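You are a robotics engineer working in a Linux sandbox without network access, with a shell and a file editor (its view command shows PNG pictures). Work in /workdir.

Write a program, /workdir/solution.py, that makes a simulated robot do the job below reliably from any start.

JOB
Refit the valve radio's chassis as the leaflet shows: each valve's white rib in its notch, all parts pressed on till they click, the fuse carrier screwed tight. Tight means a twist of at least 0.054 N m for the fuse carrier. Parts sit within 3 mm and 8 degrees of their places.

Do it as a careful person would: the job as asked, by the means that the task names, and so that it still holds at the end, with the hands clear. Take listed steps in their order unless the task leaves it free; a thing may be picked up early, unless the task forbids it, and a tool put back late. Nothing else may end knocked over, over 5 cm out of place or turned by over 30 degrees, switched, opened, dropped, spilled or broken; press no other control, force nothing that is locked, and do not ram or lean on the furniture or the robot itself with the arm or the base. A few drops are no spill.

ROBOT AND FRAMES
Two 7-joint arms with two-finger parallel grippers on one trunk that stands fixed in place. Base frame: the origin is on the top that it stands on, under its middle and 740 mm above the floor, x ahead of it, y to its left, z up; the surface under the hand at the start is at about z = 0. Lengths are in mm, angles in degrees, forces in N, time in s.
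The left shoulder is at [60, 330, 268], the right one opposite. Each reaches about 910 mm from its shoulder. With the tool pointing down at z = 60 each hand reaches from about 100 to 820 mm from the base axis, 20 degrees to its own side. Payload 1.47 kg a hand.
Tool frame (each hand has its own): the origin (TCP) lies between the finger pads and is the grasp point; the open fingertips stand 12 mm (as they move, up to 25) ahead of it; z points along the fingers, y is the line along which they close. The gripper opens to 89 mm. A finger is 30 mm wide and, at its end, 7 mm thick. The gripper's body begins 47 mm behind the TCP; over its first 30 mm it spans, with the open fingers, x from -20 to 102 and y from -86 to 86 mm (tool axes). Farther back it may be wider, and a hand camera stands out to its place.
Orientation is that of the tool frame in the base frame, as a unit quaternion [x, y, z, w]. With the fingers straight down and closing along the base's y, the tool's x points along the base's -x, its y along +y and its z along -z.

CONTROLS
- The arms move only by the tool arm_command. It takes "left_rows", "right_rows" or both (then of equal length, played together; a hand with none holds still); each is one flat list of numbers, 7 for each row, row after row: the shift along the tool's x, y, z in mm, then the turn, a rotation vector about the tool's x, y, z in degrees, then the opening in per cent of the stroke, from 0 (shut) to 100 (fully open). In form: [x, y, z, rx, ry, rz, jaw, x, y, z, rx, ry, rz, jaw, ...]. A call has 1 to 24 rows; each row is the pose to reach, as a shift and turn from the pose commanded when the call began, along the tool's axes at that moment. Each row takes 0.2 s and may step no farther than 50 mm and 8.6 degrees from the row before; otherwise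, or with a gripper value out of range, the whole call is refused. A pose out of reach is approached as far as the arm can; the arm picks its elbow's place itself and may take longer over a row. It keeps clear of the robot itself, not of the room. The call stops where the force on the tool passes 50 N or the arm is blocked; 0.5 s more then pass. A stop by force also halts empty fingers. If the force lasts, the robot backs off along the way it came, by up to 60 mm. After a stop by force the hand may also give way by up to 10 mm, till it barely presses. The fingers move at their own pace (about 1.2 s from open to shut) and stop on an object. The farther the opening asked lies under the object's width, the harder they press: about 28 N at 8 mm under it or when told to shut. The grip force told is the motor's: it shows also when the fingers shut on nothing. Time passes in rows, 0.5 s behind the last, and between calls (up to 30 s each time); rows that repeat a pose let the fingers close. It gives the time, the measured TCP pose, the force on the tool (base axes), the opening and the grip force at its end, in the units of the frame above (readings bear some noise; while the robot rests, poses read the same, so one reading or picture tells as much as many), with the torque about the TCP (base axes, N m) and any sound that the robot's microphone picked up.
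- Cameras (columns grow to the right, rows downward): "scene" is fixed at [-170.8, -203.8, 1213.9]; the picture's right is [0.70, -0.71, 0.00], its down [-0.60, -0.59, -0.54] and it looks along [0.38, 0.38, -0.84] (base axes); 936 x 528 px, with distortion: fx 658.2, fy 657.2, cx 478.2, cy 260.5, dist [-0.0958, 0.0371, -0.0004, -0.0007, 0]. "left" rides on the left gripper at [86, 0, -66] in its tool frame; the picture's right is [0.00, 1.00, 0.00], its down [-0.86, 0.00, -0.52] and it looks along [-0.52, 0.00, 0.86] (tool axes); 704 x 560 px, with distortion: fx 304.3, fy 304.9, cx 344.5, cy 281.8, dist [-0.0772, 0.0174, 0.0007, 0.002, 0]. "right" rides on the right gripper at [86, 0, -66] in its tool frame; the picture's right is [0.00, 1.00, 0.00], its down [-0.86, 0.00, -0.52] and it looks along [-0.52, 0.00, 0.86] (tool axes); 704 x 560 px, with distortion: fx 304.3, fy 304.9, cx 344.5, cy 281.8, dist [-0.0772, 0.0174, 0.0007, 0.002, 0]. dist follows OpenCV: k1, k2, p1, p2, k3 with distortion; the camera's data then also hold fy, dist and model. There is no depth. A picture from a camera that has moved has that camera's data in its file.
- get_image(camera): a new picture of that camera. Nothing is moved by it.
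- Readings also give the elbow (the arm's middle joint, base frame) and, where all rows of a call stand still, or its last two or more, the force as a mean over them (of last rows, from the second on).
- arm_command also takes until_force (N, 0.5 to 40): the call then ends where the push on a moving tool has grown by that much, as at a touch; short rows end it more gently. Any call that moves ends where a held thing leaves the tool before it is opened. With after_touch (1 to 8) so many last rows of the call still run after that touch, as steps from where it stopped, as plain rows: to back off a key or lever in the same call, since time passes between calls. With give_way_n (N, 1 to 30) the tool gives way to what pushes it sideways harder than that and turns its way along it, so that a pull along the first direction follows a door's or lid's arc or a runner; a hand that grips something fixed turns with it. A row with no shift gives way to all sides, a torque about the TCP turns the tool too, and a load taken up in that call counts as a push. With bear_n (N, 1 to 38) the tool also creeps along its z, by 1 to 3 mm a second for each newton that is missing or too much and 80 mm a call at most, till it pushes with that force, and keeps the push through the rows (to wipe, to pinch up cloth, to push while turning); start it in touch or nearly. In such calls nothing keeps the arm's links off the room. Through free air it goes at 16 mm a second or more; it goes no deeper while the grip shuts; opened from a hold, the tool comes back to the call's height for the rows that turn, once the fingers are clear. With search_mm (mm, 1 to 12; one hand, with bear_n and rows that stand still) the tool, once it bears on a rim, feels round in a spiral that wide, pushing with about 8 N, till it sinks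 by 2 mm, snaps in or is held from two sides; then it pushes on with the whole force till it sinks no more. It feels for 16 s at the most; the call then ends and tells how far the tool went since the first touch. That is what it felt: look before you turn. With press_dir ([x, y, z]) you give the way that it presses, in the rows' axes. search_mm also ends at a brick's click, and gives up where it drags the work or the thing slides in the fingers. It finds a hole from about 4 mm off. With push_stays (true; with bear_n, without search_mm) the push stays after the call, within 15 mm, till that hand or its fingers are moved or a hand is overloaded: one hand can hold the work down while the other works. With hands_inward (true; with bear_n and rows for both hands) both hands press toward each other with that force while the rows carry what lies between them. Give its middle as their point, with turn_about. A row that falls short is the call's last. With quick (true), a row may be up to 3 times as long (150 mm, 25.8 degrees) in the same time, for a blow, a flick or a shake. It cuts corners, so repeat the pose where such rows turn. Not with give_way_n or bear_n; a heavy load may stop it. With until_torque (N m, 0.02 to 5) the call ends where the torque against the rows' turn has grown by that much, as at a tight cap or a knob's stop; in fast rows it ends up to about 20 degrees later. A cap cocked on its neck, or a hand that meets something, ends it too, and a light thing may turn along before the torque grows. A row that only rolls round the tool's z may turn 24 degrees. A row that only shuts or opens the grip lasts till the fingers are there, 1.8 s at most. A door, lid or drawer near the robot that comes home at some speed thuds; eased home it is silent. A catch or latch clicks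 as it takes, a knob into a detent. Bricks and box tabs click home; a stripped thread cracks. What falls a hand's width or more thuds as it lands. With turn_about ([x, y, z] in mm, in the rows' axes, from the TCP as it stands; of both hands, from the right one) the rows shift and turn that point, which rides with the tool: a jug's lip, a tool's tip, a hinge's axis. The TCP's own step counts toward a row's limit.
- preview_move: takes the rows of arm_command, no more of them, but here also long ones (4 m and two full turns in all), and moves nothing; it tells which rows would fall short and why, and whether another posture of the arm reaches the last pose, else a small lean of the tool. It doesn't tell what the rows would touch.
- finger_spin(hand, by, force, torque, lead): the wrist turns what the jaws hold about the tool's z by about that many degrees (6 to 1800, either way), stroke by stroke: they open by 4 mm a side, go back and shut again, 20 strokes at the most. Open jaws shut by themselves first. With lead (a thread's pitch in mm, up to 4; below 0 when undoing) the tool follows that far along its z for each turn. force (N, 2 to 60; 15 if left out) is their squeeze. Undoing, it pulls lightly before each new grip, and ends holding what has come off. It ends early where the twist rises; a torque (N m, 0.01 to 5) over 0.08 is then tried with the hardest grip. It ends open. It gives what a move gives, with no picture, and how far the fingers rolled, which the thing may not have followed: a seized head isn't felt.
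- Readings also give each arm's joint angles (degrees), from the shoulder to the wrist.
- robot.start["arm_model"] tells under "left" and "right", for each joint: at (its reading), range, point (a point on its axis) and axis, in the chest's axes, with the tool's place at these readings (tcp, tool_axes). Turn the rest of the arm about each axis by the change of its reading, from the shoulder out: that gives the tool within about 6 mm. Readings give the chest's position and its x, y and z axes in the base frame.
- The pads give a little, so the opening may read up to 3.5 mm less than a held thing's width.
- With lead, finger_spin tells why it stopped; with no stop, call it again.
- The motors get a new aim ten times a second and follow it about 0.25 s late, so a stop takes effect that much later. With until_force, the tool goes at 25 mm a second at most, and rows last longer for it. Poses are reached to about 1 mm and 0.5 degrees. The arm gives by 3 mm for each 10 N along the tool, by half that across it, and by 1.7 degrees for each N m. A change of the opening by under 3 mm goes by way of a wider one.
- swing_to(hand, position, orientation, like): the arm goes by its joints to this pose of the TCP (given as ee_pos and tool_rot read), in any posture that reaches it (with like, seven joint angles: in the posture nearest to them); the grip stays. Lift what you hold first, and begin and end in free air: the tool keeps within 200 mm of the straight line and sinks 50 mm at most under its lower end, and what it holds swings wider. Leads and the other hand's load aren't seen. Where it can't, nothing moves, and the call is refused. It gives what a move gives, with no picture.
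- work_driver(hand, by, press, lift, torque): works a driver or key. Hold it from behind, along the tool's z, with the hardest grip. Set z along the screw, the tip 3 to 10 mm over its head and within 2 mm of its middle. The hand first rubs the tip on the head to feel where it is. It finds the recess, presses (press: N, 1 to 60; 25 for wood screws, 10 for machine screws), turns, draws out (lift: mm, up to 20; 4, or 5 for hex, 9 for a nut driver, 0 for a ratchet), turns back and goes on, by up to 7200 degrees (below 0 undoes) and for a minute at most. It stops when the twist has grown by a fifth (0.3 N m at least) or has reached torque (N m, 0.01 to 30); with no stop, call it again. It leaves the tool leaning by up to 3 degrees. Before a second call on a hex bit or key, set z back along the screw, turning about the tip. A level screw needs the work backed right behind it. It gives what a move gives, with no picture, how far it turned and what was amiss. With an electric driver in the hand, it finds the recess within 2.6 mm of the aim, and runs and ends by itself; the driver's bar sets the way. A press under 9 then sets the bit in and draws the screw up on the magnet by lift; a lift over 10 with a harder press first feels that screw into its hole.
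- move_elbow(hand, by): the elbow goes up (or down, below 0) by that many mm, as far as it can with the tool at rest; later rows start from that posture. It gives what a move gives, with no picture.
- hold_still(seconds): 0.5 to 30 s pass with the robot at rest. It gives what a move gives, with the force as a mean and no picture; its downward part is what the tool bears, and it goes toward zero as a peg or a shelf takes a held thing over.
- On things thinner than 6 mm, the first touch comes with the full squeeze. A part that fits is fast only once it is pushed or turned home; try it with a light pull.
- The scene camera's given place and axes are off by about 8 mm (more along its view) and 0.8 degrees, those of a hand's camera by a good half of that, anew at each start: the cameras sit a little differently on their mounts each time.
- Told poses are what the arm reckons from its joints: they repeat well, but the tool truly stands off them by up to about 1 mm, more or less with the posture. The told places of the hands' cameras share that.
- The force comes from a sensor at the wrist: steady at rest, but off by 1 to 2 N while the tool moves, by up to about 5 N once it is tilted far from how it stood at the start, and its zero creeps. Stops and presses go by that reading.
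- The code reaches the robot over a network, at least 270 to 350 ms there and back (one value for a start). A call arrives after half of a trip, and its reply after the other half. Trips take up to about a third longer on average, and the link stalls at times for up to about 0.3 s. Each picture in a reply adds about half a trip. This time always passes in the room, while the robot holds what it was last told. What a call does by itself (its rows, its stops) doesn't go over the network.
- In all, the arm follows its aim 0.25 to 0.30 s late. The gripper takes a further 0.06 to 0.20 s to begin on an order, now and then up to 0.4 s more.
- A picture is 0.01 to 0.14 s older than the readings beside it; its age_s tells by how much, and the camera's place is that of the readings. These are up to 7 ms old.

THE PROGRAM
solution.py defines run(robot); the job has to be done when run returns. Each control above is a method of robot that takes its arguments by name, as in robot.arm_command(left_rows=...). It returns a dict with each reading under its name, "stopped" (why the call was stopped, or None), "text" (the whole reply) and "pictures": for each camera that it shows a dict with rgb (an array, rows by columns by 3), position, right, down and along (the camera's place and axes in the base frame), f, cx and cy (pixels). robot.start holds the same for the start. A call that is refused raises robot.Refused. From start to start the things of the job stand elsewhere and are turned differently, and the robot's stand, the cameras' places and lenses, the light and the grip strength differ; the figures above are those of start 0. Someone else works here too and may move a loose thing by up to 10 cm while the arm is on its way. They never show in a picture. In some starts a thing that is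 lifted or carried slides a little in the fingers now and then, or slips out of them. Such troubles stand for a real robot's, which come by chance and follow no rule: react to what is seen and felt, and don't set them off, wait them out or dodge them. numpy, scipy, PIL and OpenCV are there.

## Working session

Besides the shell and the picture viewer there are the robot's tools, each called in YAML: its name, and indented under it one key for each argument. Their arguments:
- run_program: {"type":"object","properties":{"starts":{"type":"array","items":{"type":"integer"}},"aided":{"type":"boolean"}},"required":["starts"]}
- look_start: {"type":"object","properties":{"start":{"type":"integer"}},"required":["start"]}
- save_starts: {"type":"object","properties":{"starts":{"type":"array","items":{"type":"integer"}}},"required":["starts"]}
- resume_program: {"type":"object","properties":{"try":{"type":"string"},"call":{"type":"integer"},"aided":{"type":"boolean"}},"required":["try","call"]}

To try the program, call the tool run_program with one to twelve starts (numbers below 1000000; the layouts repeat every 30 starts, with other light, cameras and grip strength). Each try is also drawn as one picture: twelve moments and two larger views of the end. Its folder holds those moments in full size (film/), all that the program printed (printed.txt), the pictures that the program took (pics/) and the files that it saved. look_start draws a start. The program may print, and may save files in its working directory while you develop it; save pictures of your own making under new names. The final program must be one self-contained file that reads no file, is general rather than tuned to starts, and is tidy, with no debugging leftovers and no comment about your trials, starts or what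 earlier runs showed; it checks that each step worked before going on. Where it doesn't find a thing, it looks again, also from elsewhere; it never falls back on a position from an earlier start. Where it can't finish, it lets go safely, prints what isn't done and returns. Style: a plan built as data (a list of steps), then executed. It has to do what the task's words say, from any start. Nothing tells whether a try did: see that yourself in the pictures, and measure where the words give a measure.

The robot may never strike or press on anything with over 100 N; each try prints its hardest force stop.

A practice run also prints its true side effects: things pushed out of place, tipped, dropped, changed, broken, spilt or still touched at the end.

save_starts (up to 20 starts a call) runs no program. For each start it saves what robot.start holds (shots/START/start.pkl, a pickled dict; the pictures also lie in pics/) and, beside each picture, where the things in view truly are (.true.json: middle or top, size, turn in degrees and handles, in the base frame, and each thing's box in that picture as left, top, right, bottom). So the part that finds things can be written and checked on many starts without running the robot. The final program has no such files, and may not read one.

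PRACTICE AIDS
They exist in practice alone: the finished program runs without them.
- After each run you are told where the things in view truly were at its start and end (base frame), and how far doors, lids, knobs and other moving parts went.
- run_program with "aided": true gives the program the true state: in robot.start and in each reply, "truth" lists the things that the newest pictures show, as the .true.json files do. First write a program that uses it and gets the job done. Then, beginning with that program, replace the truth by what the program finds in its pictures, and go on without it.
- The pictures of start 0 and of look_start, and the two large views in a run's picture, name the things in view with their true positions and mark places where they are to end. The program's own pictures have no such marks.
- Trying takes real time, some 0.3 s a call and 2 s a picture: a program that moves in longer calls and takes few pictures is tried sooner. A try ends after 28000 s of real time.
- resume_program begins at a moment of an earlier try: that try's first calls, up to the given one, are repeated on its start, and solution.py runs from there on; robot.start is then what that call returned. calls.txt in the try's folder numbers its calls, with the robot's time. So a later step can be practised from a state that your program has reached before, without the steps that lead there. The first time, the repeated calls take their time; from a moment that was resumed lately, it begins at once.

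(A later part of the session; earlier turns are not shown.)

```bash
cd /workdir; cat src/e_room.py src/h_bench.py src/x_plan.py
```

```text
# ---------------------------------------------------------------- the room

MAST = [prism((0, 0), (0, 0), 0, 62, 50), prism((-19, 0), (91, 30), 0, 106, bottom=84),
        prism((-5, 0), (30, 25), 0, 90), prism((19, 0), (3, 0), 0, 1000, 19, 100, -0.23)]
ARM_FEET = [each for x, y, _ in SHOULDER.values()
            for each in (prism((x, y), (0, 0), 0, 14, 64), prism((x - 70, y), (30, 25), 0, 70))]
LEAFLET_HALF, LEAFLET_RISE = 210.0, np.array([152.0, 0, 267])


def find_leaflet(views, near):
    """Score, middle of the foot and yaw of the leaning leaflet, by its white margin."""
    rise, reach = unit(LEAFLET_RISE), length(LEAFLET_RISE)
    border = [(across, up, 0, sign) for across in np.linspace(-195, 195, 14) for up, sign in ((0, -1), (reach, 1))]
    border += [(sign * LEAFLET_HALF, up, sign, 0) for up in np.linspace(15, reach - 15, 10) for sign in (-1, 1)]
    border, frame = np.array(border), np.array([(0, 1, 0), rise])
    best = np.array([500.0, near, 0])
    for spans, step, band in (((130, 220, 12), (10, 10, 3), 9), ((12, 12, 3), (3, 3, 1), 4), ((3, 3, 1), (1, 1, 0.5), 3)):
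        tries = best + np.array(list(itertools.product(*(np.arange(-a, a + 0.1, b) for a, b in zip(spans, step)))))
        total, count = np.zeros((2, len(tries), len(border)), np.float32)
        for view in views:
            white = cv2.GaussianBlur(tone(view.smooth.min(-1)), (0, 0), band / 5)
            (seen, inner), (also, outer) = (
                view.sees((border[:, :2] + side * border[:, 2:]) @ frame @ turn(2, -tries[:, 2])
                          + (tries * (1, 1, 0))[:, None]) for side in (-band, band))
            seen &= also
            total += seen * (sample(white, inner) - sample(white, outer)).clip(-0.3, 0.5)
            count += seen
        scores = (total / (count + 0.3)).mean(-1)
        best = tries[scores.argmax()]
    return (scores.max(), *best)


def table_edge(views, axis, span, start):
    """How far the wood is seen to reach along x or y from a start, and whether it ends there."""
    low, high = np.zeros(2), np.zeros(2)
    low[axis], high[axis], (low[1 - axis], high[1 - axis]) = start, start + 700, span
    tones, seen = mosaic(views, level_grid(low, high, 4, 0))
    warmth = np.moveaxis(np.where(seen, tones[..., 0] - tones[..., 2], np.nan), 1 - axis, 0)
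    known = np.cumprod(np.isfinite(warmth).sum(1) >= 10).sum()
    if known < 12:
        return start, False
    warmth = np.nanpercentile(warmth[:known], 60, axis=1)
    bare = np.convolve(warmth < np.median(warmth[:10]) - 0.2, np.ones(3), "valid") == 3
    return start + 4.0 * (bare.argmax() if bare.any() else known), bool(bare.any())


# ---------------------------------------------------------------- what the pictures have shown of the table

# What stands up from the bare chassis: middle, radius and top.
STUBS = [*(((u, v), 17, 55) for u, v in ((-135, 75), (-72, 75), (-135, 12), (-15, 12), (105, 12))),
         *(((u, 75), 15.5, 57) for u in (-12, 45)), *(((u, 12), 13, 84) for u in (-75, 45)),
         *(((u, -62), 4, 63) for u in (-148, -103, -58)), *(((u, -80), 4, 60) for u in (5, 69, 133)),
         ((109, 76), 14, 90), ((146, 76), 9, 95)]
CAMERA = np.array([86.4, 0, -66.3])
TALLEST = max(kind.height for kind in KINDS)


def level_prism(top):
    return prism((0, 0), (3000, 3000), 0, top)


class Bench:
    """The walls, the leaflet, the chassis and the parts, as far as they have been seen."""

    def __init__(self, arms):
        self.arms, self.layers, self.chassis = arms, unpack_network(), Chassis()
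        self.edges = np.array([660, max((arms.balls("left") @ (0, 1, 0, 1)).max() + 20, SHOULDER["left"][1] + 170)])
        self.edge_found = False
        self.leaflet = None
        self.loose, self.fitted = [], []
        self.looks = 0
        self.cells = level_grid((-30, -630), (720, 1100), 30, 20).reshape(-1, 3)
        self.covered = np.zeros(len(self.cells))

    def walls(self, margin=0):
        """The walls behind the table's far and left edges."""
        back, left = self.edges + 15 - margin
        return [prism((back + 1000, 0), (1000, 3000), 0, 3000), prism((0, left + 1000), (3000, 1000), 0, 3000)]

    def room(self):
        """The robot's stand, the walls, the leaflet, and the other kit to its right."""
        prisms = MAST + ARM_FEET + self.walls()
        if self.leaflet is None:
            return prisms + [prism((1430, 0), (1000, 3000), 0, 275), level_prism(150)]
        (x, y, yaw), (run, _, top) = self.leaflet, LEAFLET_RISE
        return prisms + [prism(turn(2, yaw) @ (102, 0, 0) + (x, y, 0), (110, LEAFLET_HALF + 3), yaw, top, lean=run / top),
                         prism((x + 100, y - 1250), (150, 550), 0, 300), prism((400, y - 1200), (400, 550), 0, 150)]

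    def built(self):
        """The chassis with all that stands on it."""
        place, yaw = self.chassis.place, self.chassis.yaw
        return ([prism(place((0, 0, 0)), PLATE_HALF, yaw, PLATE_TOP),
                 prism(place((*TRANSFORMER[0], 0)), TRANSFORMER[1], yaw, 82)]
                + [prism(place((*middle, 0)), (0, 0), 0, top, radius) for middle, radius, top in STUBS]
                + [self.seated(step).prism() for step in self.fitted])

    def screens(self):
        """The large things that may hide a part."""
        return MAST + (self.built()[:2] if self.leaflet else [])

    def obstacles(self, but=None):
        """What a gripper has to keep clear of when it goes down, beside the table itself."""
        return self.room() + self.built() + [thing.prism() for thing in self.loose if thing is not but]

    def airspace(self):
        """What a swing has to keep clear of, wherever the loose parts may be by now."""
        if self.leaflet is None:
            return self.room()
        return self.room() + self.skyline()

    def skyline(self):
        standing = self.built() + [thing.prism() for thing in self.loose]
        return [each for each in standing if each.top > TALLEST + 1] + [level_prism(TALLEST)]

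    def seated(self, step):
        """A step's part as it is to sit."""
        return Thing(step.kind, self.chassis.place(step.seat), turn(2, self.chassis.yaw - 90 * step.kind.keyed))

    def off_chassis(self, points):
        """How far points lie outside the chassis' outline."""
        local = (points - self.chassis.place((0, 0, 0))) @ turn(2, self.chassis.yaw)
        return (abs(local[..., :2]) - PLATE_HALF).max(-1)

    def on_table(self, points, margin=0):
        """Which points lie on the stretch of the table that belongs to the job."""
        return ((points[..., :2] < self.edges - margin) & (points[..., :2] > (margin - 50, self.leaflet[1] - 570))).all(-1)

    def bears(self, spot, level, slack=0):
        """Whether a part at this spot can rest at this height: on the chassis, or on the free table."""
        if level:
            return self.off_chassis(spot) < 5 + slack
        taken = MAST + ARM_FEET + self.built()[:1]
        return self.on_table(spot, -30) and prism_gaps(np.r_[spot[:2], 3, 0], taken) > -slack

    def view(self, camera, pictures=None):
        picture = (pictures or self.arms.robot.get_image(camera=camera)["pictures"])[camera]
        if camera in HANDS:
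            position, axes = self.arms.pose(camera)
            picture = {**picture, "position": position + axes @ CAMERA}
        robot = np.concatenate([self.arms.balls(hand, laden=False) for hand in HANDS])
        return View(camera, picture, robot, self.chassis.mount(camera))

    def locate(self, views):
        """Find the chassis, and the leaflet behind it, in some pictures; tells whether both were there."""
        score, x, y, yaw = match_chassis(views)
        if score < 0.25:
            return False
        self.chassis.guess(x, y, yaw)
        if not sum(self.chassis.fit(view, self.built())[1] for view in views if view.camera in HANDS):
            return False
        for view in views:
            view.correct(self.chassis.mount(view.camera))
        self.cells[:, 2] = 20 + PLATE_TOP * (self.off_chassis(self.cells) < 0)
        if self.leaflet is None:
            score, *leaflet = find_leaflet(views, y)
            self.leaflet = leaflet if score > 0.12 else None
        return self.leaflet is not None

    def measure_edges(self, views):
        x, y, _ = self.leaflet
        back = table_edge(views, 0, (y + 250, y + 500), x)[0]
        left, self.edge_found = table_edge(views, 1, (50, 480), y + 300)
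        self.edges = np.array([max(back, x + LEAFLET_RISE[0] + 30), left if self.edge_found else max(left, self.edges[1])])

    def look(self, hand, held=None):
        """Take a picture with a hand's camera and learn from it; the held part's pixels are left out."""
        view, seated = self.view(hand), [self.seated(step) for step in self.fitted]
        sighting = Sighting(view, self.layers, self.screens(), self.loose + seated + [held] * bool(held))
        if held:
            sighting.hold(held)
        sighting.chassis_due, sighting.chassis_found = self.chassis.fit(view, self.built())
        sighting.true_eye = view.position, view.axes
        view.correct(self.chassis.mount(hand))
        for thing in seated:
            sighting.claim(thing)
        self.looks += 1
        self.absorb(sighting, seated)
        self.covered = np.maximum(self.covered, self.clarity(view.position, view.axes, self.cells, self.arms.balls(hand)))
        return sighting

    def clarity(self, eye, axes, points, own):
        """In how many pixels a millimetre of level ground at these points shows to a hand's camera."""
        offsets = points - eye
        local, distance = offsets @ axes, length(offsets)
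        clarity = (abs(local[:, :2]) < local[:, 2:] * (1.05, 0.85)).all(-1) * 304 * -offsets[:, 2] / distance ** 2
        shown = np.flatnonzero(clarity > 0.2)
        balls = np.concatenate([own, *(self.arms.balls(hand)[:8] for hand in HANDS)])
        along = unit(offsets[shown]) @ (balls[:, :3] - eye).T
        near = (along > balls[:, 3]) & (along < distance[shown, None])
        blocked = (near & (length(balls[:, :3] - eye) ** 2 - along ** 2 < (balls[:, 3] + 5) ** 2)).any(-1)
        clarity[shown[blocked | hidden(eye, points[shown], self.screens())]] = 0
        return clarity * (clarity > 0.2)

    def absorb(self, sighting, seated):
        """Weigh the parts found in a picture against those known."""
        fresh = [thing for thing in sighting.things(self.bears) if not any(map(thing.overlaps, seated))]
        for known in self.loose:
            known.doubt = min(known.doubt + 0.2, max(known.doubt, 3))
            same = [thing for thing in fresh if thing.kind is known.kind and thing.standing == known.standing
                    and length(thing.middle - known.middle) < min(10 + 2 * (thing.doubt + known.doubt), 28)]
            if same:
                fresh.remove(same[0])
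                known.merge(same[0])
                known.seen = self.looks
                continue
            plain, shown = sighting.support(known)
            if plain > 0.6 and shown < 0.2:
                known.trust -= 2 * plain * sighting.weight(known)
        for thing in fresh:
            thing.seen = self.looks
            for known in self.loose:
                if known.trust > 0 and known.overlaps(thing):
                    known.trust, thing.trust = known.trust - max(thing.trust, 0), thing.trust - known.trust
        self.loose = [thing for thing in self.loose + fresh if thing.trust > 0]
        for thing in self.loose:
            if thing.kind.keyed and thing.standing:
                thing.axes = turn(2, rib_bearing(thing.stripes) or 0)

    def stock(self, kind):
        """The loose parts of a kind, the surest first."""
        return sorted((thing for thing in self.loose if thing.kind is kind), key=lambda thing: -thing.trust)

    def loosen(self, balls):
        """Count the snapped part that these balls touch as loose again, standing in its place."""
        gaps = {step: prism_gaps(balls, [self.seated(step).prism()]).min() for step in self.fitted if step.kind is not FUSE}
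        if gaps and min(gaps.values()) < 6:
            step = min(gaps, key=gaps.get)
            thing = self.seated(step)
            thing.trust = 4
            thing.stripes = np.array([abs(wrap(np.arange(0, 360, 2) - bearing(thing.axes[:, 0]))) < 7, np.ones(180)])
            self.fitted.remove(step)
            self.loose.append(thing)


# ---------------------------------------------------------------- the plan

# A step: the kind of part, the place of its foot in the chassis' frame, and how it is made fast.
Step = namedtuple("Step", "kind seat finish")
PLAN = [
    Step(KNOB, (5, -80, 47.6), Fitter.press),
    Step(KNOB, (69, -80, 47.6), Fitter.press),
    Step(KNOB, (133, -80, 47.6), Fitter.press),
    Step(COILS[0], (-58, -62, 45), Fitter.press),
    Step(COILS[1], (-103, -62, 45), Fitter.press),
    Step(COILS[2], (-148, -62, 45), Fitter.press),
    Step(FUSE, (146, 76, 85), Fitter.screw),
    Step(LINK, (109, 76, 82), Fitter.press),
    Step(CAPACITOR, (-12, 75, 45), Fitter.press),
    Step(CAPACITOR, (45, 75, 45), Fitter.press),
    Step(FILTER, (-75, 12, 45), Fitter.press),
    Step(FILTER, (45, 12, 45), Fitter.press),
    Step(BLUE, (105, 12, 45), Fitter.press),
    Step(GOLD, (-15, 12, 45), Fitter.press),
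    Step(RED, (-135, 12, 45), Fitter.press),
    Step(SILVER, (-72, 75, 45), Fitter.press),
    Step(BLACK, (-135, 75, 45), Fitter.press),
    Step(CAN, (-135, 12, 45), Fitter.cover),
    Step(CAN, (-15, 12, 45), Fitter.cover),
    Step(CAN, (105, 12, 45), Fitter.cover),
]
PATIENCE = 14       # goes in a row that fit no further part, before the job is given up


def open_steps(fitter):
    return [step for step in PLAN if step not in fitter.bench.fitted]


def attempt(fitter, action, *arguments):
    """Run an action; after a trouble, tell of it and bring the hand back up."""
    try:
        action(*arguments)
        return True
    except (Trouble, fitter.robot.Refused) as trouble:
        print("trouble:", trouble)
        fitter.rise()
        return False


def execute(fitter):
    """Work through the plan in its order; places for like parts are filled in any order."""
    goes, fewest = 0, len(PLAN)
    while goes < PATIENCE and (steps := open_steps(fitter)):
        attempt(fitter, fitter.advance, [step for step in steps if step.kind is steps[0].kind])
        left = len(open_steps(fitter))
        goes, fewest = 0 if left < fewest else goes + 1, min(left, fewest)


def run(robot):
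    fitter = Fitter(robot)
    if any(attempt(fitter, fitter.scout.survey) for _ in range(3)):
        execute(fitter)
    any(attempt(fitter, fitter.wind_up) for _ in range(3))
    for step in open_steps(fitter):
        print(f"not done: the {step.kind.name} at {step.seat[:2]} on the chassis")
    print(f"{len(fitter.bench.fitted)} of {len(PLAN)} parts are fitted")
```

```bash
cd /workdir; cat src/i_plan.py src/j_scout.py
```

```text
# ---------------------------------------------------------------- choosing grips and postures

FINGER_ROOM = 5.0
PITCHES = (0, 15, 30, 45)
RAISING = (38, 45, 30, 53, 60)      # the leans from its axis at which a lying part can be stood up
Stop = namedtuple("Stop", "cost joints lift")


class Grip(namedtuple("Grip", "position axes width")):
    """The tool in a part's frame, and the part's width between the pads; one grip or an array of them."""

    def tool(self, thing):
        return thing.foot + self.position @ thing.axes.T, thing.axes @ self.axes

    def part(self, kind, position, axes):
        own = axes @ self.axes.T
        return Thing(kind, position - own @ self.position, own)

    def single(self, index):
        return Grip(self.position[index], self.axes[index], self.width)

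    def reversed(self, kind):
        """The same grip, with the part's ends exchanged."""
        return Grip(turn(0, 180) @ self.position + kind.height * UP, turn(0, 180) @ self.axes, self.width)

    def turned(self, yaws):
        """The same grip at other places round the part's axis."""
        return Grip(turn(2, yaws) @ self.position, turn(2, yaws) @ self.axes, self.width)


def like_turns(kind):
    """The turns about its axis that leave a part the same."""
    return np.arange(0, 360, 360 / (kind.symmetry or 24))


def pad_contact(kind, grip):
    """For each grip, how many millimetres of the part's widest stretch lie between the pads."""
    x, _, z = np.moveaxis((np.outer(kind.waist(), UP) - grip.position[:, None]) @ grip.axes, -1, 0)
    return ((abs(x) < 14.5) & (z > -12) & (z < fingertip(grip.width) - 1)).sum(-1)


def can_stand(grip):
    """Whether the gripper stays off the table when the part is stood on it."""
    heights = carry_balls(hand_balls(grip.width), grip.position, grip.axes) @ (0, 0, 1, -1)
    return (heights[..., :len(BODY_BALLS)].min(-1) > 7) & (heights.min(-1) > 2.5) & (grip.axes[..., 2, 2] < -0.4)


def standing_grips(thing, pitch, tight):
    """Arrays of grips that lean by this much from a part's axis; for a tight spot also high and off-centre ones."""
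    kind = thing.kind
    sides = [(np.arange(0, 360, 15), kind.radius)]
    if kind.breadth:
        sides = [((90, 270), kind.radius), ((0, 180), kind.breadth)]
    floors = {kind.floor, max(kind.floor, kind.waist()[-1] - 12)} if tight else {kind.floor}
    for (yaws, half), lean in itertools.product(sides, {pitch, -pitch}):
        yaw, floor, shift = np.array(list(itertools.product(yaws, floors, (0, -8, 8) if tight else (0,))), float).T
        axes = tool_axes(yaw, lean)
        height = floor + 10.3 * math.cos(math.radians(pitch)) + 15 * math.sin(math.radians(pitch))
        grip = Grip(np.outer(height, UP) + shift[:, None] * turn(2, yaw)[..., 0] - 14 * axes[..., 2], axes, 2 * half)
        sound = (pad_contact(kind, grip) > 6) & can_stand(grip)
        if sound.any():
            yield grip.single(sound)


def lying_grips(thing, pitch, tight):
    """The grips across a lying part that lean by this much from its axis; the plumb ones can only move it."""
    kind, width = thing.kind, 2 * (thing.kind.breadth or thing.kind.radius)
    heights = np.arange(kind.waist()[0], kind.waist()[-1] + 5, 4)
    height, side, rise = np.array(list(itertools.product(heights, (1, -1), (0, 4, 8) if tight else (0,)))).T
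    axes = tool_axes(bearing(thing.axes[:, 2]) + 90 - 90 * side, side * (90 - pitch))
    positions = thing.foot + np.outer(height, thing.axes[:, 2]) - (fingertip(width) - 11) * axes[..., 2]
    tips = carry_balls(hand_balls(width)[len(BODY_BALLS):], positions, axes) @ (0, 0, 1, -1)
    positions[:, 2] += rise + np.maximum(thing.middle[2] - kind.radius + 3 - tips.min(-1), 0)
    grip = Grip((positions - thing.foot) @ thing.axes, thing.axes.T @ axes, width)
    contact = pad_contact(kind, grip) * (can_stand(grip) | (pitch > 70))
    sound = contact > (5 if tight else max(5, 0.7 * contact.max()))
    if sound.any():
        yield grip.single(sound)


def laying_grips(thing, pitch, tight):
    """The grips on a standing part with which it can be laid down."""
    laid = lying(thing.kind, thing.kind.radius * UP, 0)
    for grip in lying_grips(laid, pitch, tight):
        room = tool_gap(carry_balls(squeezed(grip.width), *grip.tool(laid)), [level_prism(0)])
        if room.max() > 1.5:
            yield grip.single(room.argmax()).turned(like_turns(thing.kind))


def squeezed(width):
    """Balls that cover the gripper while it closes on this width and opens again."""
    return np.r_[hand_balls(width + 2 * FINGER_ROOM), hand_balls(width)[len(BODY_BALLS):]]


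class Planner:
    """Finds how a hand can get to a part and to the part's place, while the other hand is parked."""

    def __init__(self, arms, bench):
        self.arms, self.bench = arms, bench

    def parkings(self, hand):
        """Clear postures with the hand high up, those farthest from the other arm first."""
        joints = np.array([(q1, q2, 0, q4, 0, 180 - q2 - q4, self.arms.joints(hand)[6].clip(-100, 100))
                           for q1 in range(-75, 31, 15) for q2, q4 in ((-20, 110), (-30, 125))], float)
        spare = self.arms.gaps(hand, joints, self.bench.airspace(), hand_balls(FULL_OPENING), self.arms.balls(OTHER[hand])[:8])
        return joints[spare[:, 0] > min(30, spare[:, 0].max() - 1)]

    def parked(self, hand):
        return self.arms.balls(hand, self.parkings(hand)[0])

    def clearance(self, grip, thing, ways):
        """The gripper's least room on its way out from a part in these directions; none if the part would catch."""
        obstacles, steps = self.bench.obstacles(but=thing), np.array([0, 12, 25, 45, 70, 100])
        obstacles = [each for each in obstacles if prism_gaps(np.r_[thing.middle, 0], [each]) < 300]
        shifts = np.pad(steps[:, None] * ways[..., None, :], ((0, 0), (0, 0), (0, 1)))[:, :, None]
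        balls = carry_balls(squeezed(grip.width), *grip.tool(thing))
        room = tool_gap(balls, obstacles)
        free = room > 0
        room[free] = tool_gap(balls[free, None] + shifts[free], obstacles).min(-1)
        part = prism_gaps(thing.balls() + shifts, obstacles).min(-1)
        return np.where(part.min(-1) >= np.minimum(part[:, 0] - 0.5, 1), room, -1)

    def stops(self, hand, grip, thing, tight=False):
        """For each grip on a part there: the cost, the posture in the free air above it, and the way up to that."""
        (positions, axes), gripper, others = grip.tool(thing), squeezed(grip.width), self.parked(OTHER[hand])
        costs, joints, lifts = np.full(len(axes), np.inf), np.zeros((len(axes), 7)), np.zeros((len(axes), 3))
        ways = [UP + slant * np.cross(axes[:, :, 1], UP) for slant in ((0, 0.6, -0.6) if tight else (0,))]
        rooms = np.array([self.clearance(grip, thing, way).clip(None, 8) for way in ways])
        room, ways = rooms.max(0), np.array(ways)[rooms.argmax(0), np.arange(len(axes))]
        free = np.argsort(-room, kind="stable")[:min((room > 1.5).sum(), 48)]
        if len(free):
            balls = carry_balls(gripper, positions[free], axes[free])
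            balls = np.concatenate([balls, np.tile(thing.balls(), (len(free), 1, 1))], 1)
            rises = np.arange(12, 200, 12.0)[:, None, None] * ways[free]
            high = tool_gap(balls + np.pad(rises, ((0, 0), (0, 0), (0, 1)))[:, :, None], self.bench.skyline()) > 24
            lifts[free] = rises[np.where(high.any(0), high.argmax(0), -1), np.arange(len(free))]
            joints[free], costs[free] = self.arms.settle(
                hand, positions[free] + lifts[free], axes[free], self.bench.airspace(), gripper, others,
                room=2, ranks=range(0, 60, 4) if tight else (0, 3, 7, 12, 20))
            free = free[np.isfinite(costs[free])]
        if len(free):
            way = glide(hand, joints[free], -lifts[free], 3)
            spare = self.arms.gaps(hand, np.nan_to_num(way), self.bench.obstacles(but=thing), gripper, others).min(1)
            good = np.isfinite(way).all((1, 2)) & (spare >= (1, 20, 35)).all(-1)
            strain = abs(way[:, -1] - joints[free]).max(-1) / 4 + np.maximum(posture_cost(way[:, -1]) - 30, 0)
            costs[free] += np.where(good, strain + 4 * (8 - room[free]), np.inf)
        return Stop(costs, joints, lifts)

    def fetching(self, thing, target, pitches, busy, tight=False, grips=None):
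        """The hand, grip and stop to pick a part with, so that it can go on to a target (None: anywhere)."""
        best, grips = (np.inf, None), grips or (standing_grips if thing.standing else lying_grips)
        for pitch, hand in itertools.product(pitches, sorted(HANDS, key=lambda hand: hand != busy)):
            extra = 1.5 * abs(pitch - pitches[0]) + 20 * (hand != busy)
            reach = max(length(each.middle - SHOULDER[hand]) for each in (thing, target or thing))
            for grip in grips(thing, pitch, tight) if extra + 20 < best[0] and reach < 900 else ():
                stops = self.stops(hand, grip, thing, tight)
                costs = stops.cost + extra + self.dislike(hand, grip, thing)
                if target and costs.min() < best[0]:
                    costs = costs + self.onward(hand, grip, target, np.isfinite(costs))
                index = costs.argmin()
                if costs[index] < best[0]:
                    best = costs[index], (hand, grip.single(index), Stop(*(each[index] for each in stops)))
        return best[1]

    def shifting(self, thing, busy):
        """Any way to pick a part up, in order to put it elsewhere."""
        choices = ((PITCHES, False), ((0, 8, 15, 23, 30, 38, 45, 60), True))
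        if not thing.standing:
            choices = ((RAISING, False), ((90, 75, 105), False), (RAISING, True), ((90, 75, 105, 120), True))
        return next(filter(None, (self.fetching(thing, None, pitches, busy, tight) for pitches, tight in choices)), None)

    def hindrances(self, thing, busy):
        """The loose parts without which a part could be picked up."""
        loose = self.bench.loose
        near = sorted((other for other in loose if other is not thing and other.kind is not BLOCK
                       and length(other.middle - thing.middle) < 200), key=lambda other: length(other.middle - thing.middle))
        for group in [[other] for other in near[:4]] + [near[:count] for count in range(2, len(near) + 1)]:
            self.bench.loose = [other for other in loose if other not in group]
            freed = self.shifting(thing, busy)
            self.bench.loose = loose
            if freed:
                return group[::-1]
        return []

    @staticmethod
    def dislike(hand, grip, thing):
        """The cost of grips like those that have failed, and of those that hide a rib from the camera."""
        costs = np.zeros(len(grip.axes))
        for failed_hand, failed_axes in thing.failed:
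            alike = np.einsum("nij,ij->n", grip.tool(thing)[1], failed_axes) > 2.75
            costs += alike * (80 if failed_hand == hand else 40)
        eyes = grip.position + grip.axes @ CAMERA
        blind = (abs(bearing(eyes)) > 35) | (eyes[:, 0] < 0.25 * eyes[:, 2])
        return costs + (thing.kind.keyed and thing.standing) * (70 * blind + 0.4 * abs(bearing(eyes)).clip(0, 50))

    def onward(self, hand, grip, target, wanted):
        """For each wanted grip the cost of putting the part on the target, in the best of its like turns."""
        costs, wanted = np.full(len(wanted), np.inf), np.flatnonzero(wanted)
        if target.kind.keyed:
            costs[wanted] = self.stops(hand, grip.single(wanted), target).cost
        else:
            costs[wanted] = self.stops(hand, grip.single(wanted[0]).turned(like_turns(target.kind)), target).cost.min()
        return costs

    def putting(self, hand, grip, target, yaws):
        """The target in the best of these turns, and the stop above it; None where there is no way."""
        stops = self.stops(hand, grip.turned(yaws), target)
        index = stops.cost.argmin()
        if not np.isfinite(stops.cost[index]):
            return None
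        return Thing(target.kind, target.foot, target.axes @ turn(2, yaws[index])), Stop(*(each[index] for each in stops))

    def resting(self, hand, grip, kind, spot):
        """How to stand a held part on a spot or, where its grip forbids that, to lay it so that it can be stood up.

        A valve is best stood with its rib toward the robot; one whose rib was not seen is so turned round.
        """
        if can_stand(grip):
            target = Thing(kind, spot, np.eye(3))
            return (kind.keyed and self.putting(hand, grip, target, np.arange(120, 241, 15))
                    or self.putting(hand, grip, target, np.arange(0, 360, 15)))
        for heading in bearing(SHOULDER[hand] - spot) + np.array([90, -90, 45, -45, 0, 135, -135, 180]):
            target = lying(kind, spot + kind.radius * UP, heading)
            if self.fetching(target, None, RAISING[:3], hand) and (way := self.putting(hand, grip, target, like_turns(kind))):
                return way
        return None

    def spots(self, hand, near):
        """Free spots on the table that a hand can reach, the roomiest and handiest first."""
        bench = self.bench
        cells = bench.cells * (1, 1, 0)
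        room = np.minimum(prism_gaps(np.c_[cells + UP, 0 * bench.covered], bench.obstacles()),
                          prism_gaps(np.c_[cells + 100 * UP, 0 * bench.covered], bench.room()) - 60)
        reach = np.array([length((cells - SHOULDER[each])[:, :2]) for each in (hand, near)])
        usable = (bench.on_table(cells, 90) & (cells[:, 1] > bench.leaflet[1] - 390) & (bench.covered > 0.5)
                  & (room > 42) & ((reach > 170) & (reach < 760)).all(0))
        worth = np.minimum(room, 110) - 0.4 * np.maximum(abs(reach - 430) - 140, 0).sum(0) - 0.05 * bench.off_chassis(cells)
        chosen = []
        for cell in cells[usable][np.argsort(-worth[usable])]:
            if all(length(cell - other) > 50 for other in chosen):
                chosen.append(cell)
        return chosen


# ---------------------------------------------------------------- looking round

class Scout:
    """Takes the hands' cameras to where they show what is still unknown."""

    def __init__(self, arms, bench, planner):
        self.arms, self.bench, self.planner = arms, bench, planner
        self.random = np.random.default_rng(0)
        self.busy, self.searches = None, Counter()
        self.first_views = {camera: bench.view(camera, arms.reply["pictures"]) for camera in ("scene", *HANDS)}
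        self.sights = {hand: arms.pose(hand)[1].T @ self.first_views[hand].axes for hand in HANDS}

    def park(self, hand):
        airspace = self.bench.airspace()
        if not any(self.arms.swing(hand, joints, airspace) for joints in self.planner.parkings(hand)[:4]):
            raise Trouble(f"the {hand} arm cannot get out of the way")

    def go(self, hand, joints, scatter=24):
        """Swing an arm into a posture, with the other one parked; tells whether there was a way."""
        if self.busy != hand:
            self.park(OTHER[hand])
            self.busy = hand
        return self.arms.swing(hand, joints, self.bench.airspace(), scatter)

    def visit(self, targets, worth, distances, hands=HANDS):
        """Bring a camera to the most rewarding of some poses that face the targets; returns its hand."""
        options, count = [], 70
        for hand in hands:
            sight = self.sights[hand]
            axes = tool_axes(self.random.uniform(0, 360, count), self.random.choice((-30, -15, 0, 0, 15, 30), count))
            rays = axes @ sight @ unit(np.array([0, -0.25, 1]))
            eyes = self.random.choice(targets, count) - rays * self.random.uniform(*distances, (count, 1))
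            positions = eyes - axes @ CAMERA
            joints, costs = self.arms.settle(hand, positions, axes, self.bench.airspace() + self.bench.walls(25),
                                             hand_balls(self.arms.opening(hand)), self.planner.parked(OTHER[hand]))
            ahead = positions[:, 0] > np.where(positions[:, 1] * SHOULDER[hand][1] < 0, 120, 60)
            for i in np.flatnonzero((costs < 130) & ahead & (off_shoulder(hand, positions) > 150)):
                gain = worth(hand, eyes[i], axes[i] @ sight, self.arms.balls(hand, joints[i]))
                options.append((gain / (80 + costs[i] + 30 * (hand != self.busy)), hand, joints[i]))
        for gain, hand, joints in sorted(options, key=lambda option: -option[0])[:5]:
            if gain > 0 and self.go(hand, joints, scatter=0):
                return hand
        return None

    def find_chassis(self, views):
        """Look over the table from high up till the chassis and the leaflet are found."""
        bench, unseen = self.bench, np.ones(len(self.bench.cells), bool)

        def worth(_, eye, axes, own):
            return (bench.clarity(eye, axes, bench.cells[unseen], own) > 0.35).sum()

        for attempt in range(10):
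            hand = self.visit(bench.cells[unseen], worth, (470, 600))
            if hand:
                views.append(bench.view(hand))
                unseen &= bench.clarity(*views[-1].told, bench.cells, self.arms.balls(hand)) < 0.35
            if attempt >= 2 and bench.locate(views):
                return
            unseen |= unseen.mean() < 0.2
        raise Trouble("the chassis or its leaflet is nowhere to be seen")

    def calibrate(self, hand):
        """Pictures of the chassis with the hand turned all ways, which tell how its camera sits."""
        points, yaws, views = self.bench.chassis.place(self.bench.chassis.points[::6]), [], []

        def worth(_, eye, axes, own):
            novelty = min([80, *abs(wrap(np.array(yaws) - bearing(axes[:, 0])))]) + 5
            return novelty * self.bench.clarity(eye, axes, points, own).clip(0, 1).sum()

        for _ in range(4):
            if self.visit(points, worth, (250, 400), [hand]) or self.visit(points, worth, (400, 560), [hand]):
                views.append(self.bench.look(hand).view)
                yaws.append(bearing(views[-1].axes[:, 0]))
        return views

    def sweep(self, clarity, done=lambda: False, views=None):
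        """Look at the table till all of it has been seen this clearly, or till the search is done."""
        bench = self.bench
        for _ in range(16):
            beyond = (0, 0 if bench.edge_found else 120, 0)
            wanted = (bench.on_table(bench.cells - beyond, 15) & (bench.covered < clarity)
                      & (prism_gaps(np.c_[bench.cells, 0 * bench.covered], bench.room()[:-2] + bench.screens()) > 10))
            cells = bench.cells[wanted]

            def worth(_, eye, axes, own):
                return (bench.clarity(eye, axes, cells, own) > clarity).sum() - 2

            hand = not done() and len(cells) and self.visit(cells, worth, (170 / clarity, 230 / clarity))
            if not hand:
                return
            view = bench.look(hand).view
            if views is not None:
                views.append(view)
                bench.measure_edges(views)

    def survey(self):
        views = list(self.first_views.values())
        self.find_chassis(views)
        self.bench.measure_edges(views)
        for hand in sorted(HANDS, key=lambda hand: length(self.bench.chassis.place((0, 0, 0)) - SHOULDER[hand])):
            views += self.calibrate(hand)
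        self.bench.measure_edges(views)
        self.sweep(0.58, views=views)

    def find(self, kind, count):
        """So many loose parts of a kind; where fewer are known, the table is searched anew, and closer."""
        def enough():
            return len(self.bench.stock(kind)) >= count

        for clarity in (0.58, 0.8, 1.0):
            if not enough() and self.searches[kind, clarity] < 3:
                self.bench.covered[:] = 0
                self.sweep(clarity, done=enough)
                self.searches[kind, clarity] += not enough()
        return self.bench.stock(kind)[:count]

    def find_rib(self, valve):
        """Look at a standing valve from round about till its rib shows; tells whether it did."""
        outward = circle(1, 0, 36)
        for _ in range(7):
            if valve not in self.bench.loose or rib_bearing(valve.stripes) is not None:
                break
            points, others = valve.foot + 15 * outward + 4 * UP, self.bench.obstacles(but=valve)
            unseen = 0.02 + (valve.stripes[1, ::5] < 0.1) * (1 + 9 * (valve.stripes[0] > 0.5 * valve.stripes[1] + 1e-3)[::5])

            def worth(_, eye, axes, own):
                facing = (unit(eye - points) * outward).sum(-1) * 304 / length(eye - points)
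                shown = (self.bench.clarity(eye, axes, points, own) > 0) & ~hidden(eye, points, others)
                return (unseen * shown * (facing > 0.5) * facing).sum()

            hand = self.visit([valve.foot + 25 * UP], worth, (200, 280))
            if hand:
                self.bench.look(hand)
        return rib_bearing(valve.stripes) is not None
```

```bash
cd /workdir; cat src/k_job.py; cat dev/harness.py; cat dev/build.sh
```

```text
# ---------------------------------------------------------------- handling the parts

class Fitter:
    """Carries out the steps: picks a part up, brings it to its place, makes it fast and checks it."""

    SQUEEZE = 12        # how far under a part's width the fingers are told to close
    SLIDE = 26          # how far a part may have slid down between them
    CREDIT = 0.6        # the weight of a valve's turn as seen in the hand, against that seen on the table

    def __init__(self, robot):
        self.robot, self.arms = robot, Arms(robot)
        self.bench = Bench(self.arms)
        self.planner = Planner(self.arms, self.bench)
        self.scout = Scout(self.arms, self.bench, self.planner)
        self.hand = self.part = self.grip = self.way_up = None
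        self.fast = False

    def held(self):
        return self.grip.part(self.part.kind, *self.arms.pose(self.hand))

    def hold(self, part, grip):
        """Note what the hand holds; the swings allow for its sliding."""
        self.clicked()
        self.part, self.grip, self.fast = part, grip, False
        self.arms.load[self.hand] = np.zeros((0, 4))
        if part:
            load = grip.part(part.kind, np.zeros(3), np.eye(3))
            self.arms.load[self.hand] = np.r_[load.balls(), load.balls()[:1] - np.r_[15 * load.axes[:, 2], 0]]

    def clicked(self):
        """Whether the held part has clicked home; a pop that is not its own is that of a part beside it."""
        while self.arms.sounds:
            sound, balls = self.arms.sounds.pop(0)
            if sound == "snap":
                self.fast = self.part is not None
            elif sound == "pop" and self.fast:
                self.fast = False
            elif sound == "pop":
                self.bench.loosen(balls)
        return self.fast

    def check_grip(self):
        if self.arms.opening(self.hand) < self.arms.jaw[self.hand] + 2.5:
            name = self.part.kind.name
            self.hold(None, None)
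            raise Trouble(f"the {name} has slipped out of the fingers")

    def hover(self, position, stop):
        """Swing to the stop above a tool position."""
        if not self.scout.go(self.hand, stop.joints):
            raise Trouble(f"the {self.hand} arm finds no clear way")
        self.way_up = position[2] + stop.lift[2], stop.lift

    def rise(self):
        """Back into free air, the way the hand came down."""
        if self.way_up is not None:
            (level, lift), position = self.way_up, self.arms.aim[self.hand][0]
            self.way_up = None
            if position[2] < level - 2:
                self.arms.move(self.hand, position + lift * (level - position[2]) / lift[2], step=20)
        self.clicked()

    def let_go(self, place):
        """Open the fingers; the part counts as loose in that place till it is known to be fast."""
        self.bench.loose.append(Thing(place.kind, place.foot, place.axes, 3, 2, self.part.sense, misfits=self.part.misfits))
        opening = self.grip.width + 2 * FINGER_ROOM
        self.hold(None, None)
        self.arms.move(self.hand, jaw=opening)

    def close_in(self, thing, grip, stop):
        """Bring the open fingers round a loose part, looking at it from above and again from near."""
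        arms, bench, planned = self.arms, self.bench, grip.tool(thing)
        thing.failed.append((self.hand, planned[1]))
        self.hover(planned[0], stop)
        arms.move(self.hand, jaw=grip.width + 2 * FINGER_ROOM, dwell=2)
        tips = carry_balls(hand_balls(grip.width), *planned)[len(BODY_BALLS):] @ (0, 0, 1, -1)
        near = min(thing.prism().top - tips.min() + 8, stop.lift[2])
        for height, pace in ((near, {"step": 15, "dwell": 1}), (0, {"step": 4, "until_force": 4})):
            plain, shown = bench.look(self.hand).support(thing)
            if thing.seen != bench.looks and (height or thing not in bench.loose or plain * (1 - shown) > 0.2):
                thing.trust -= 1
                raise Trouble(f"the {thing.kind.name} is not seen where it was")
            position, axes = grip.tool(thing)
            if (length(position - planned[0]) > 12 or length(spin_of(axes.T @ planned[1])) > 20
                    or tool_gap(carry_balls(squeezed(grip.width), position, axes), bench.obstacles(but=thing)) < -1):
                thing.failed.pop()
                raise Trouble(f"things round the {thing.kind.name} are not as they were")
            if arms.move(self.hand, position + height * stop.lift / stop.lift[2], axes, **pace):
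                raise Trouble(f"the hand does not get down to the {thing.kind.name}")

    def pick(self, thing, hand, grip, stop):
        """Grip a loose part and lift it."""
        arms, self.hand = self.arms, hand
        self.close_in(thing, grip, stop)
        position = (arms.pose(hand)[0] - thing.foot) @ thing.axes
        position -= grip.axes[:, 1] * (position @ grip.axes[:, 1])
        arms.move(hand, jaw=grip.width - self.SQUEEZE)
        if not -4 < (closed := arms.opening(hand)) - grip.width < 2.5:
            arms.move(hand, jaw=grip.width + 2 * FINGER_ROOM)
            raise Trouble(f"the fingers closed to {closed} mm, not on the {thing.kind.name}")
        self.bench.loose.remove(thing)
        self.hold(thing, grip._replace(position=position))
        self.fast = True    # a part taken from its socket may pop as it comes up
        self.rise()
        self.fast = False
        self.check_grip()

    def bring(self, target, stop):
        """Carry the held part over a target and look at that."""
        self.hover(self.grip.tool(target)[0], stop)
        self.check_grip()
        return self.bench.look(self.hand, self.held())

    def lower(self, target, entry):
        """Let the held part down on a target till it touches."""
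        position, axes = self.grip.tool(target)
        stopped = (self.arms.move(self.hand, position + (entry + 4) * UP, axes, step=5, until_force=4)
                   or self.arms.move(self.hand, position - 18 * UP, axes, step=2.5, until_force=4))
        self.check_grip()
        if stopped == FELL_SHORT or self.short_of(target) > entry + self.SLIDE:
            raise Trouble(f"the {target.kind.name} does not get down to its place")

    def short_of(self, target):
        return self.held().foot[2] - target.foot[2]

    def set_down(self, near):
        """Put the held part on a free spot that the given hand reaches well, or else back where it was."""
        part = self.part
        spots = [spot for spot in self.planner.spots(self.hand, near) if length(spot - part.foot) > 40]
        for spot in spots[:12] + [part.foot * (1, 1, 0)] + self.planner.spots(self.hand, self.hand)[:12]:
            way = self.planner.resting(self.hand, self.grip, part.kind, spot)
            if way is None or not self.scout.go(self.hand, way[1].joints):
                continue
            target = way[0]
            self.bring(*way)
            if self.planner.clearance(self.grip.turned([0]), target, UP[None]) > 0:
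                self.lower(target, 4)
                self.let_go(target)
                self.rise()
                self.bench.look(self.hand)
                return
        raise Trouble(f"there is no free spot for the {part.kind.name}")

    def turn_over(self, thing, near):
        """Lay down a part that seems to stand on its head, so that its other end counts as the top."""
        way = self.planner.fetching(thing, None, RAISING, self.scout.busy, grips=laying_grips)
        if not way and thing.foot[2] > 5 and (way := self.planner.shifting(thing, self.scout.busy)):
            self.pick(thing, *way)
            return self.set_down(near)
        thing.misfits.clear()
        if way:
            self.pick(thing, *way)
            upright, self.grip, thing.sense = self.grip, self.grip.reversed(thing.kind), np.inf
            try:
                self.set_down(near)
            finally:
                self.grip = self.part and upright

    def fit(self, step, turned, stop):
        """Bring the held part over its place and make it fast there."""
        bench, yaw = self.bench, bearing(turned.axes[:, 0]) - self.bench.chassis.yaw
        sighting = self.bring(turned, stop)
        if sighting.chassis_due > 100 and not sighting.chassis_found:
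            self.rise()
            self.scout.find_chassis([])
            raise Trouble("the chassis was not seen where it had been")
        target = Thing(step.kind, sighting.as_told(bench.chassis.place(step.seat)), turn(2, bench.chassis.yaw + yaw))
        self.grip = self.grip.turned(-self.CREDIT * sighting.twisted)
        if sighting.twisted and self.planner.clearance(self.grip.turned([0]), target, UP[None]) < 0:
            raise Trouble(f"the {step.kind.name} has turned in the fingers")
        self.part.misfits.append(step)      # till it proves to fit
        self.lower(target, step.kind.entry)
        if not step.finish(self, target):
            return self.rise()
        bench.loose = [thing for thing in bench.loose if not thing.overlaps(target)]
        bench.fitted.append(step)
        self.rise()
        bench.look(self.hand)

    def feel(self, force):
        """Bear down, feeling round for the socket."""
        down = -self.arms.aim[self.hand][1][2]
        self.arms.move(self.hand, dwell=3, bear_n=force, press_dir=down.tolist(), search_mm=3)
        self.check_grip()

    def press(self, target):
        """Work a part into its socket till it clicks, and let go."""
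        touch = self.short_of(target)
        for force in (8, 10) if target.kind.keyed else (8, 10, 12):
            if not self.clicked():
                self.feel(force)
        if self.clicked():
            self.let_go(target)
        elif target.kind.keyed or self.short_of(target) > max(touch - 3, 3) or not self.press_top(target):
            raise Trouble(f"the {target.kind.name} does not click home")
        return True

    def press_top(self, target):
        """Let go of a part that sticks in its socket and push on its top with shut fingers; tells whether it clicked."""
        arms, hand, way_up = self.arms, self.hand, self.way_up
        tips = carry_balls(hand_balls(0), np.zeros(3), arms.aim[hand][1])
        tip = tips[tips[:, 2] < tips[:, 2].min() + 1].mean(0)
        top = target.foot + (target.kind.height + tip[3]) * UP - tip[:3]
        self.let_go(target)
        self.rise()
        self.way_up = way_up
        arms.move(hand, jaw=0)
        arms.move(hand, top + (target.kind.entry + 3) * UP, step=5, until_force=4)
        for force in (12, 22):
            arms.move(hand, top - 10 * UP, step=1.5, until_force=force)
            if any(sound == "snap" for sound, _ in arms.sounds):
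                return True
        return False

    def cover(self, target):
        """Slip a can over a valve and let go if it clicks; each can clicks in just one of the places."""
        fitted = len(self.bench.fitted)
        for force in (6, 8, 8):
            if not self.clicked() and self.short_of(target) > 2.5:
                self.feel(force)
        if not self.clicked() and self.short_of(target) <= 2.5:
            self.arms.move(self.hand, self.arms.aim[self.hand][0] - 6 * UP, step=1.5, until_force=7)
        clicked = self.clicked()
        if len(self.bench.fitted) < fitted:
            raise Trouble("the valve under the can has come loose")
        if clicked:
            self.let_go(target)
        elif self.short_of(target) > 2.5:
            raise Trouble(f"the {target.kind.name} does not go down over its valve")
        return clicked

    def screw(self, target):
        """Drop the carrier into its holder and turn it till it is tight."""
        arms, hand = self.arms, self.hand
        for force in (6, 6):
            if self.short_of(target) > 4.5:
                self.feel(force)
        if self.short_of(target) > 4.5:
            raise Trouble(f"the {target.kind.name} does not enter its holder")
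        tight = False
        for _ in range(4):
            arms.note(hand, self.robot.finger_spin(hand=hand, by=360, force=22, torque=0.09, lead=1.0))
            arms.aim[hand] = arms.pose(hand)
            tight = "rose to the torque" in arms.reply["text"]
            if tight or arms.reply["stopped"]:
                break
        self.let_go(target)
        if not tight:
            raise Trouble(f"the {target.kind.name} does not get tight")
        return True

    def fetch(self, places):
        """Get a part for one of these like places into a hand that can fit it, or do one thing toward that."""
        planner, kind = self.planner, places[0].kind
        stock = self.scout.find(kind, len(places))
        if not stock:
            raise Trouble(f"no {kind.name} is to be seen")
        for thing in stock:
            if all(step in thing.misfits for step in places):
                if thing.sense and thing.standing and not kind.keyed:
                    return self.turn_over(thing, self.nearer(places[0]))
                thing.misfits.clear()
        pitches = (0,) if places[0].finish is Fitter.screw else PITCHES
        for thing in stock:
            if thing.standing and (not kind.keyed or self.scout.find_rib(thing)):
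                target = self.bench.seated(next(step for step in places if step not in thing.misfits))
                if way := planner.fetching(thing, target, pitches, self.scout.busy):
                    return self.pick(thing, *way)
        if stock[0] not in self.bench.loose:
            return None
        for group in (lambda: stock, lambda: planner.hindrances(stock[0], self.scout.busy)):
            for thing in group():
                if way := planner.shifting(thing, self.scout.busy):
                    self.pick(thing, *way)
                    return self.set_down(self.nearer(places[0]))
        raise Trouble(f"no hand can get at the {kind.name}")

    def nearer(self, step):
        return min(HANDS, key=lambda hand: length(self.bench.chassis.place(step.seat) - SHOULDER[hand]))

    def advance(self, places):
        """One go at filling one of these like places."""
        if self.part:
            self.set_down(self.nearer(places[0]))
        self.fetch(places)
        for step in places:
            if self.part and step not in self.part.misfits:
                way = self.planner.putting(self.hand, self.grip, self.bench.seated(step), like_turns(step.kind))
                if way:
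                    self.fit(step, *way)

    def wind_up(self):
        """Put down what is still held and take both hands away."""
        self.rise()
        if self.part:
            self.set_down(self.hand)
        for hand in HANDS:
            self.scout.park(hand)


# ================================================================ DEV HARNESS
import os, pickle, time
np.set_printoptions(precision=1, suppress=True, linewidth=200, floatmode='fixed')
LOG = open('log.txt', 'w'); REC = open('rec.pkl', 'wb')
def log(*a): print(*a, file=LOG, flush=True)
_print = print
def print(*a, **k):
    if k: return _print(*a, **k)
    _print(*a, file=LOG, flush=True)
    if not str(a[0]).startswith('trouble') or len(SAID) < 12: SAID.append(1); _print(*a)
SAID = []
class Spy:
    def __init__(s, r): s.r = r; s.start = r.start; s.Refused = r.Refused; s.n = 0; s.truth = r.start.get('truth'); s.t = 0
    def __getattr__(s, name):
        def f(**kw):
            try: o = getattr(s.r, name)(**kw)
            except s.r.Refused as e: log('   REFUSED', name, str(e)[:150]); s.n += REFUSALS_COUNT; raise
            s.n += 1
            if name == 'get_image': s.truth = o.get('truth'); s.pic = {k: v for k, v in o['pictures'][kw['camera']].items() if k != 'rgb'}; return o
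            h = kw.get('hand') or ('left' if 'left_rows' in kw else 'right'); s.t = o['time']
            ex = [l[:400 if name == 'finger_spin' else 110].replace('tool went since the first touch', 'went') for l in o['text'].split('\n') if l and not re.match(r'(time|left_|right_|chest|head pan|(left|right) joints allow|stopped in|truth)', l)]
            if name == 'swing_to' and abs(np.array(o[h + '_joint angles']) - kw['like']).max() > 20: ex.append('DEVIATES %s' % (np.array(o[h + '_joint angles']) - kw['like']))
            log('  ', s.n, name[:5], h[0], o['time'], {k: v for k, v in kw.items() if not k.endswith('rows') and k not in ('position', 'orientation', 'like', 'hand', 'press_dir')} or '', np.array(o[h + '_ee_pos']), 'F', np.array(o[h + '_wrist_force']), 'M', *o[h + '_moment'], 'o', o[h + '_opening'], o[h + '_finger_force'], re.sub(r'.*hand\): ', '', o['stopped'] or '').replace('the force on the tool changed by as much as was asked', 'TOUCH')[:150 if name == 'finger_spin' else 40], *ex)
            return o
        return f
REFUSALS_COUNT = 1; MOVES = []
def truths(spy):
    T = spy.truth; T = (T['things'] if isinstance(T, dict) else T) or []
    return T
def true_near(spy, kind, middle):
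    c = [t for t in truths(spy) if kind.name.endswith(t['name'].replace(' wave', ''))]
    return min(c, key=lambda t: length(np.array(t['centre']) - middle)) if c else None
def describe(spy, thing, frame=np.eye(3)):
    t = true_near(spy, thing.kind, thing.middle)
    if t is None: return 'no truth'
    y = '' if not thing.kind.symmetry else 'yaw %.1f' % wrap(t['yaw'] - 90 * (thing.kind.symmetry == 1) - bearing(thing.axes[:, 0]), 360 / thing.kind.symmetry)
    return '%s %s tilt %s' % ((np.array(t['centre']) - thing.middle) @ frame, y, t.get('tilt'))
def instrument(F):
    spy, b = F.robot, F.bench; look = b.look; F.target = None
    def look2(hand, *a, **k):
        t0 = time.process_time(); s = look(hand, *a, **k); A = F.arms; extra = ''; R = A.pose(hand)[1]; R = turn(2, bearing(R[:, 1]) - 90)
        if F.part: extra = 'held true-est(tool) ' + describe(spy, F.held(), R) + (' twisted %.1f' % s.twisted if s.twisted else '')
        elif F.target is not None: extra = 'target true-est ' + describe(spy, F.target, R) + ' doubt %.1f trust %.1f%s' % (F.target.doubt, F.target.trust, '' if F.target.seen == b.looks else ' UNSEEN')
        log('  ', spy.n, 'look', hand[0], 'chassis %d/%d' % (s.chassis_found, s.chassis_due), s.as_told(b.chassis.place((0, 0, 45))) - b.chassis.place((0, 0, 45)) if s.chassis_found else '', extra, 'cpu %.1f' % (time.process_time() - t0))
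        pickle.dump(dict(call=spy.n, hand=hand, pic=spy.pic, truth=truths(spy), joints={h: A.joints(h) for h in HANDS}, opening={h: A.opening(h) for h in HANDS}, tcp=A.pose(hand), eye=s.true_eye, told_eye=(s.view.position, s.view.axes), found=s.chassis_found, state=b.chassis.state.copy(), leaflet=b.leaflet,
                         fitted=[(KINDS.index(st.kind), st.seat) for st in b.fitted], held=F.part and (KINDS.index(F.part.kind), F.held().foot, F.held().axes), loose=[(KINDS.index(t.kind), t.foot, t.axes, t.trust, t.doubt, t.seen == b.looks) for t in b.loose], phase=F.phase), REC); REC.flush()
        return s
    b.look = look2; F.phase = 'survey'; mv = F.arms.move
    def move(hand, position=None, axes=None, **k):
        r = mv(hand, position, axes, **k)
        if position is not None and not r: MOVES.append((spy.n, hand, F.phase, F.arms.aim[hand], F.arms.pose(hand), F.arms.joints(hand), k))
        return r
    F.arms.move = move
    def wrapm(name, before):
        m = getattr(F, name)
        def g(*a, **k):
            F.phase = name; before(*a, **k)
            try: return m(*a, **k)
            finally: F.target = None; F.phase = 'other'
        setattr(F, name, g)
    def bp(thing, hand, grip, stop): F.target = thing; log('== pick', thing.kind.name, hand, thing.foot, 'pitch %.0f' % np.degrees(np.arccos(min(1, -grip.axes[2, 2]))), 'cost %.0f' % stop.cost, 'standing' if thing.standing else 'LYING')
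    def bf(step, *a): F.target = b.seated(step); log('== fit', step.kind.name, F.target.foot, 'tcp z %.1f' % F.grip.tool(F.target)[0][2])
    wrapm('pick', bp); wrapm('fit', bf); wrapm('set_down', lambda *a: log('== set down'))
    sv = F.scout.survey
    def survey():
        sv(); log('SURVEY', spy.t, 'chassis', b.chassis.state[12:], 'leaflet', np.array(b.leaflet), 'edges', b.edges, b.edge_found, 'stock', ''.join(str(len(b.stock(k))) for k in KINDS), 'cpu %.0f' % time.process_time())
    F.scout.survey = survey
_execute = execute
def execute(fitter):
    for _ in range(3):
        _execute(fitter)
        if not open_steps(fitter): break
        step = open_steps(fitter)[0]; print('GIVEN UP', step.kind.name, step.seat); PLAN.remove(step)
_loosen = Bench.loosen
def _loosen2(self, balls):
    before = list(self.fitted); _loosen(self, balls); print('POP', [s.kind.name for s in before if s not in self.fitted])
Bench.loosen = _loosen2
_init, _run = Fitter.__init__, run
def _init2(self, robot): _init(self, robot); instrument(self)
Fitter.__init__ = _init2
def run(robot):
    spy = Spy(robot)
    try: _run(spy)
    finally: print('time', spy.t, 'cpu %.0f' % time.process_time()); log('END', spy.t); pickle.dump(MOVES, open('moves.pkl', 'wb'))
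#!/bin/bash
# build.sh [dev extra.py]
cd /workdir; cat src/[a-y]_*.py > solution.py
if [ "$1" = dev ]; then cat dev/harness.py $2 >> solution.py; fi
python3 -m py_compile solution.py && wc -c solution.py
```

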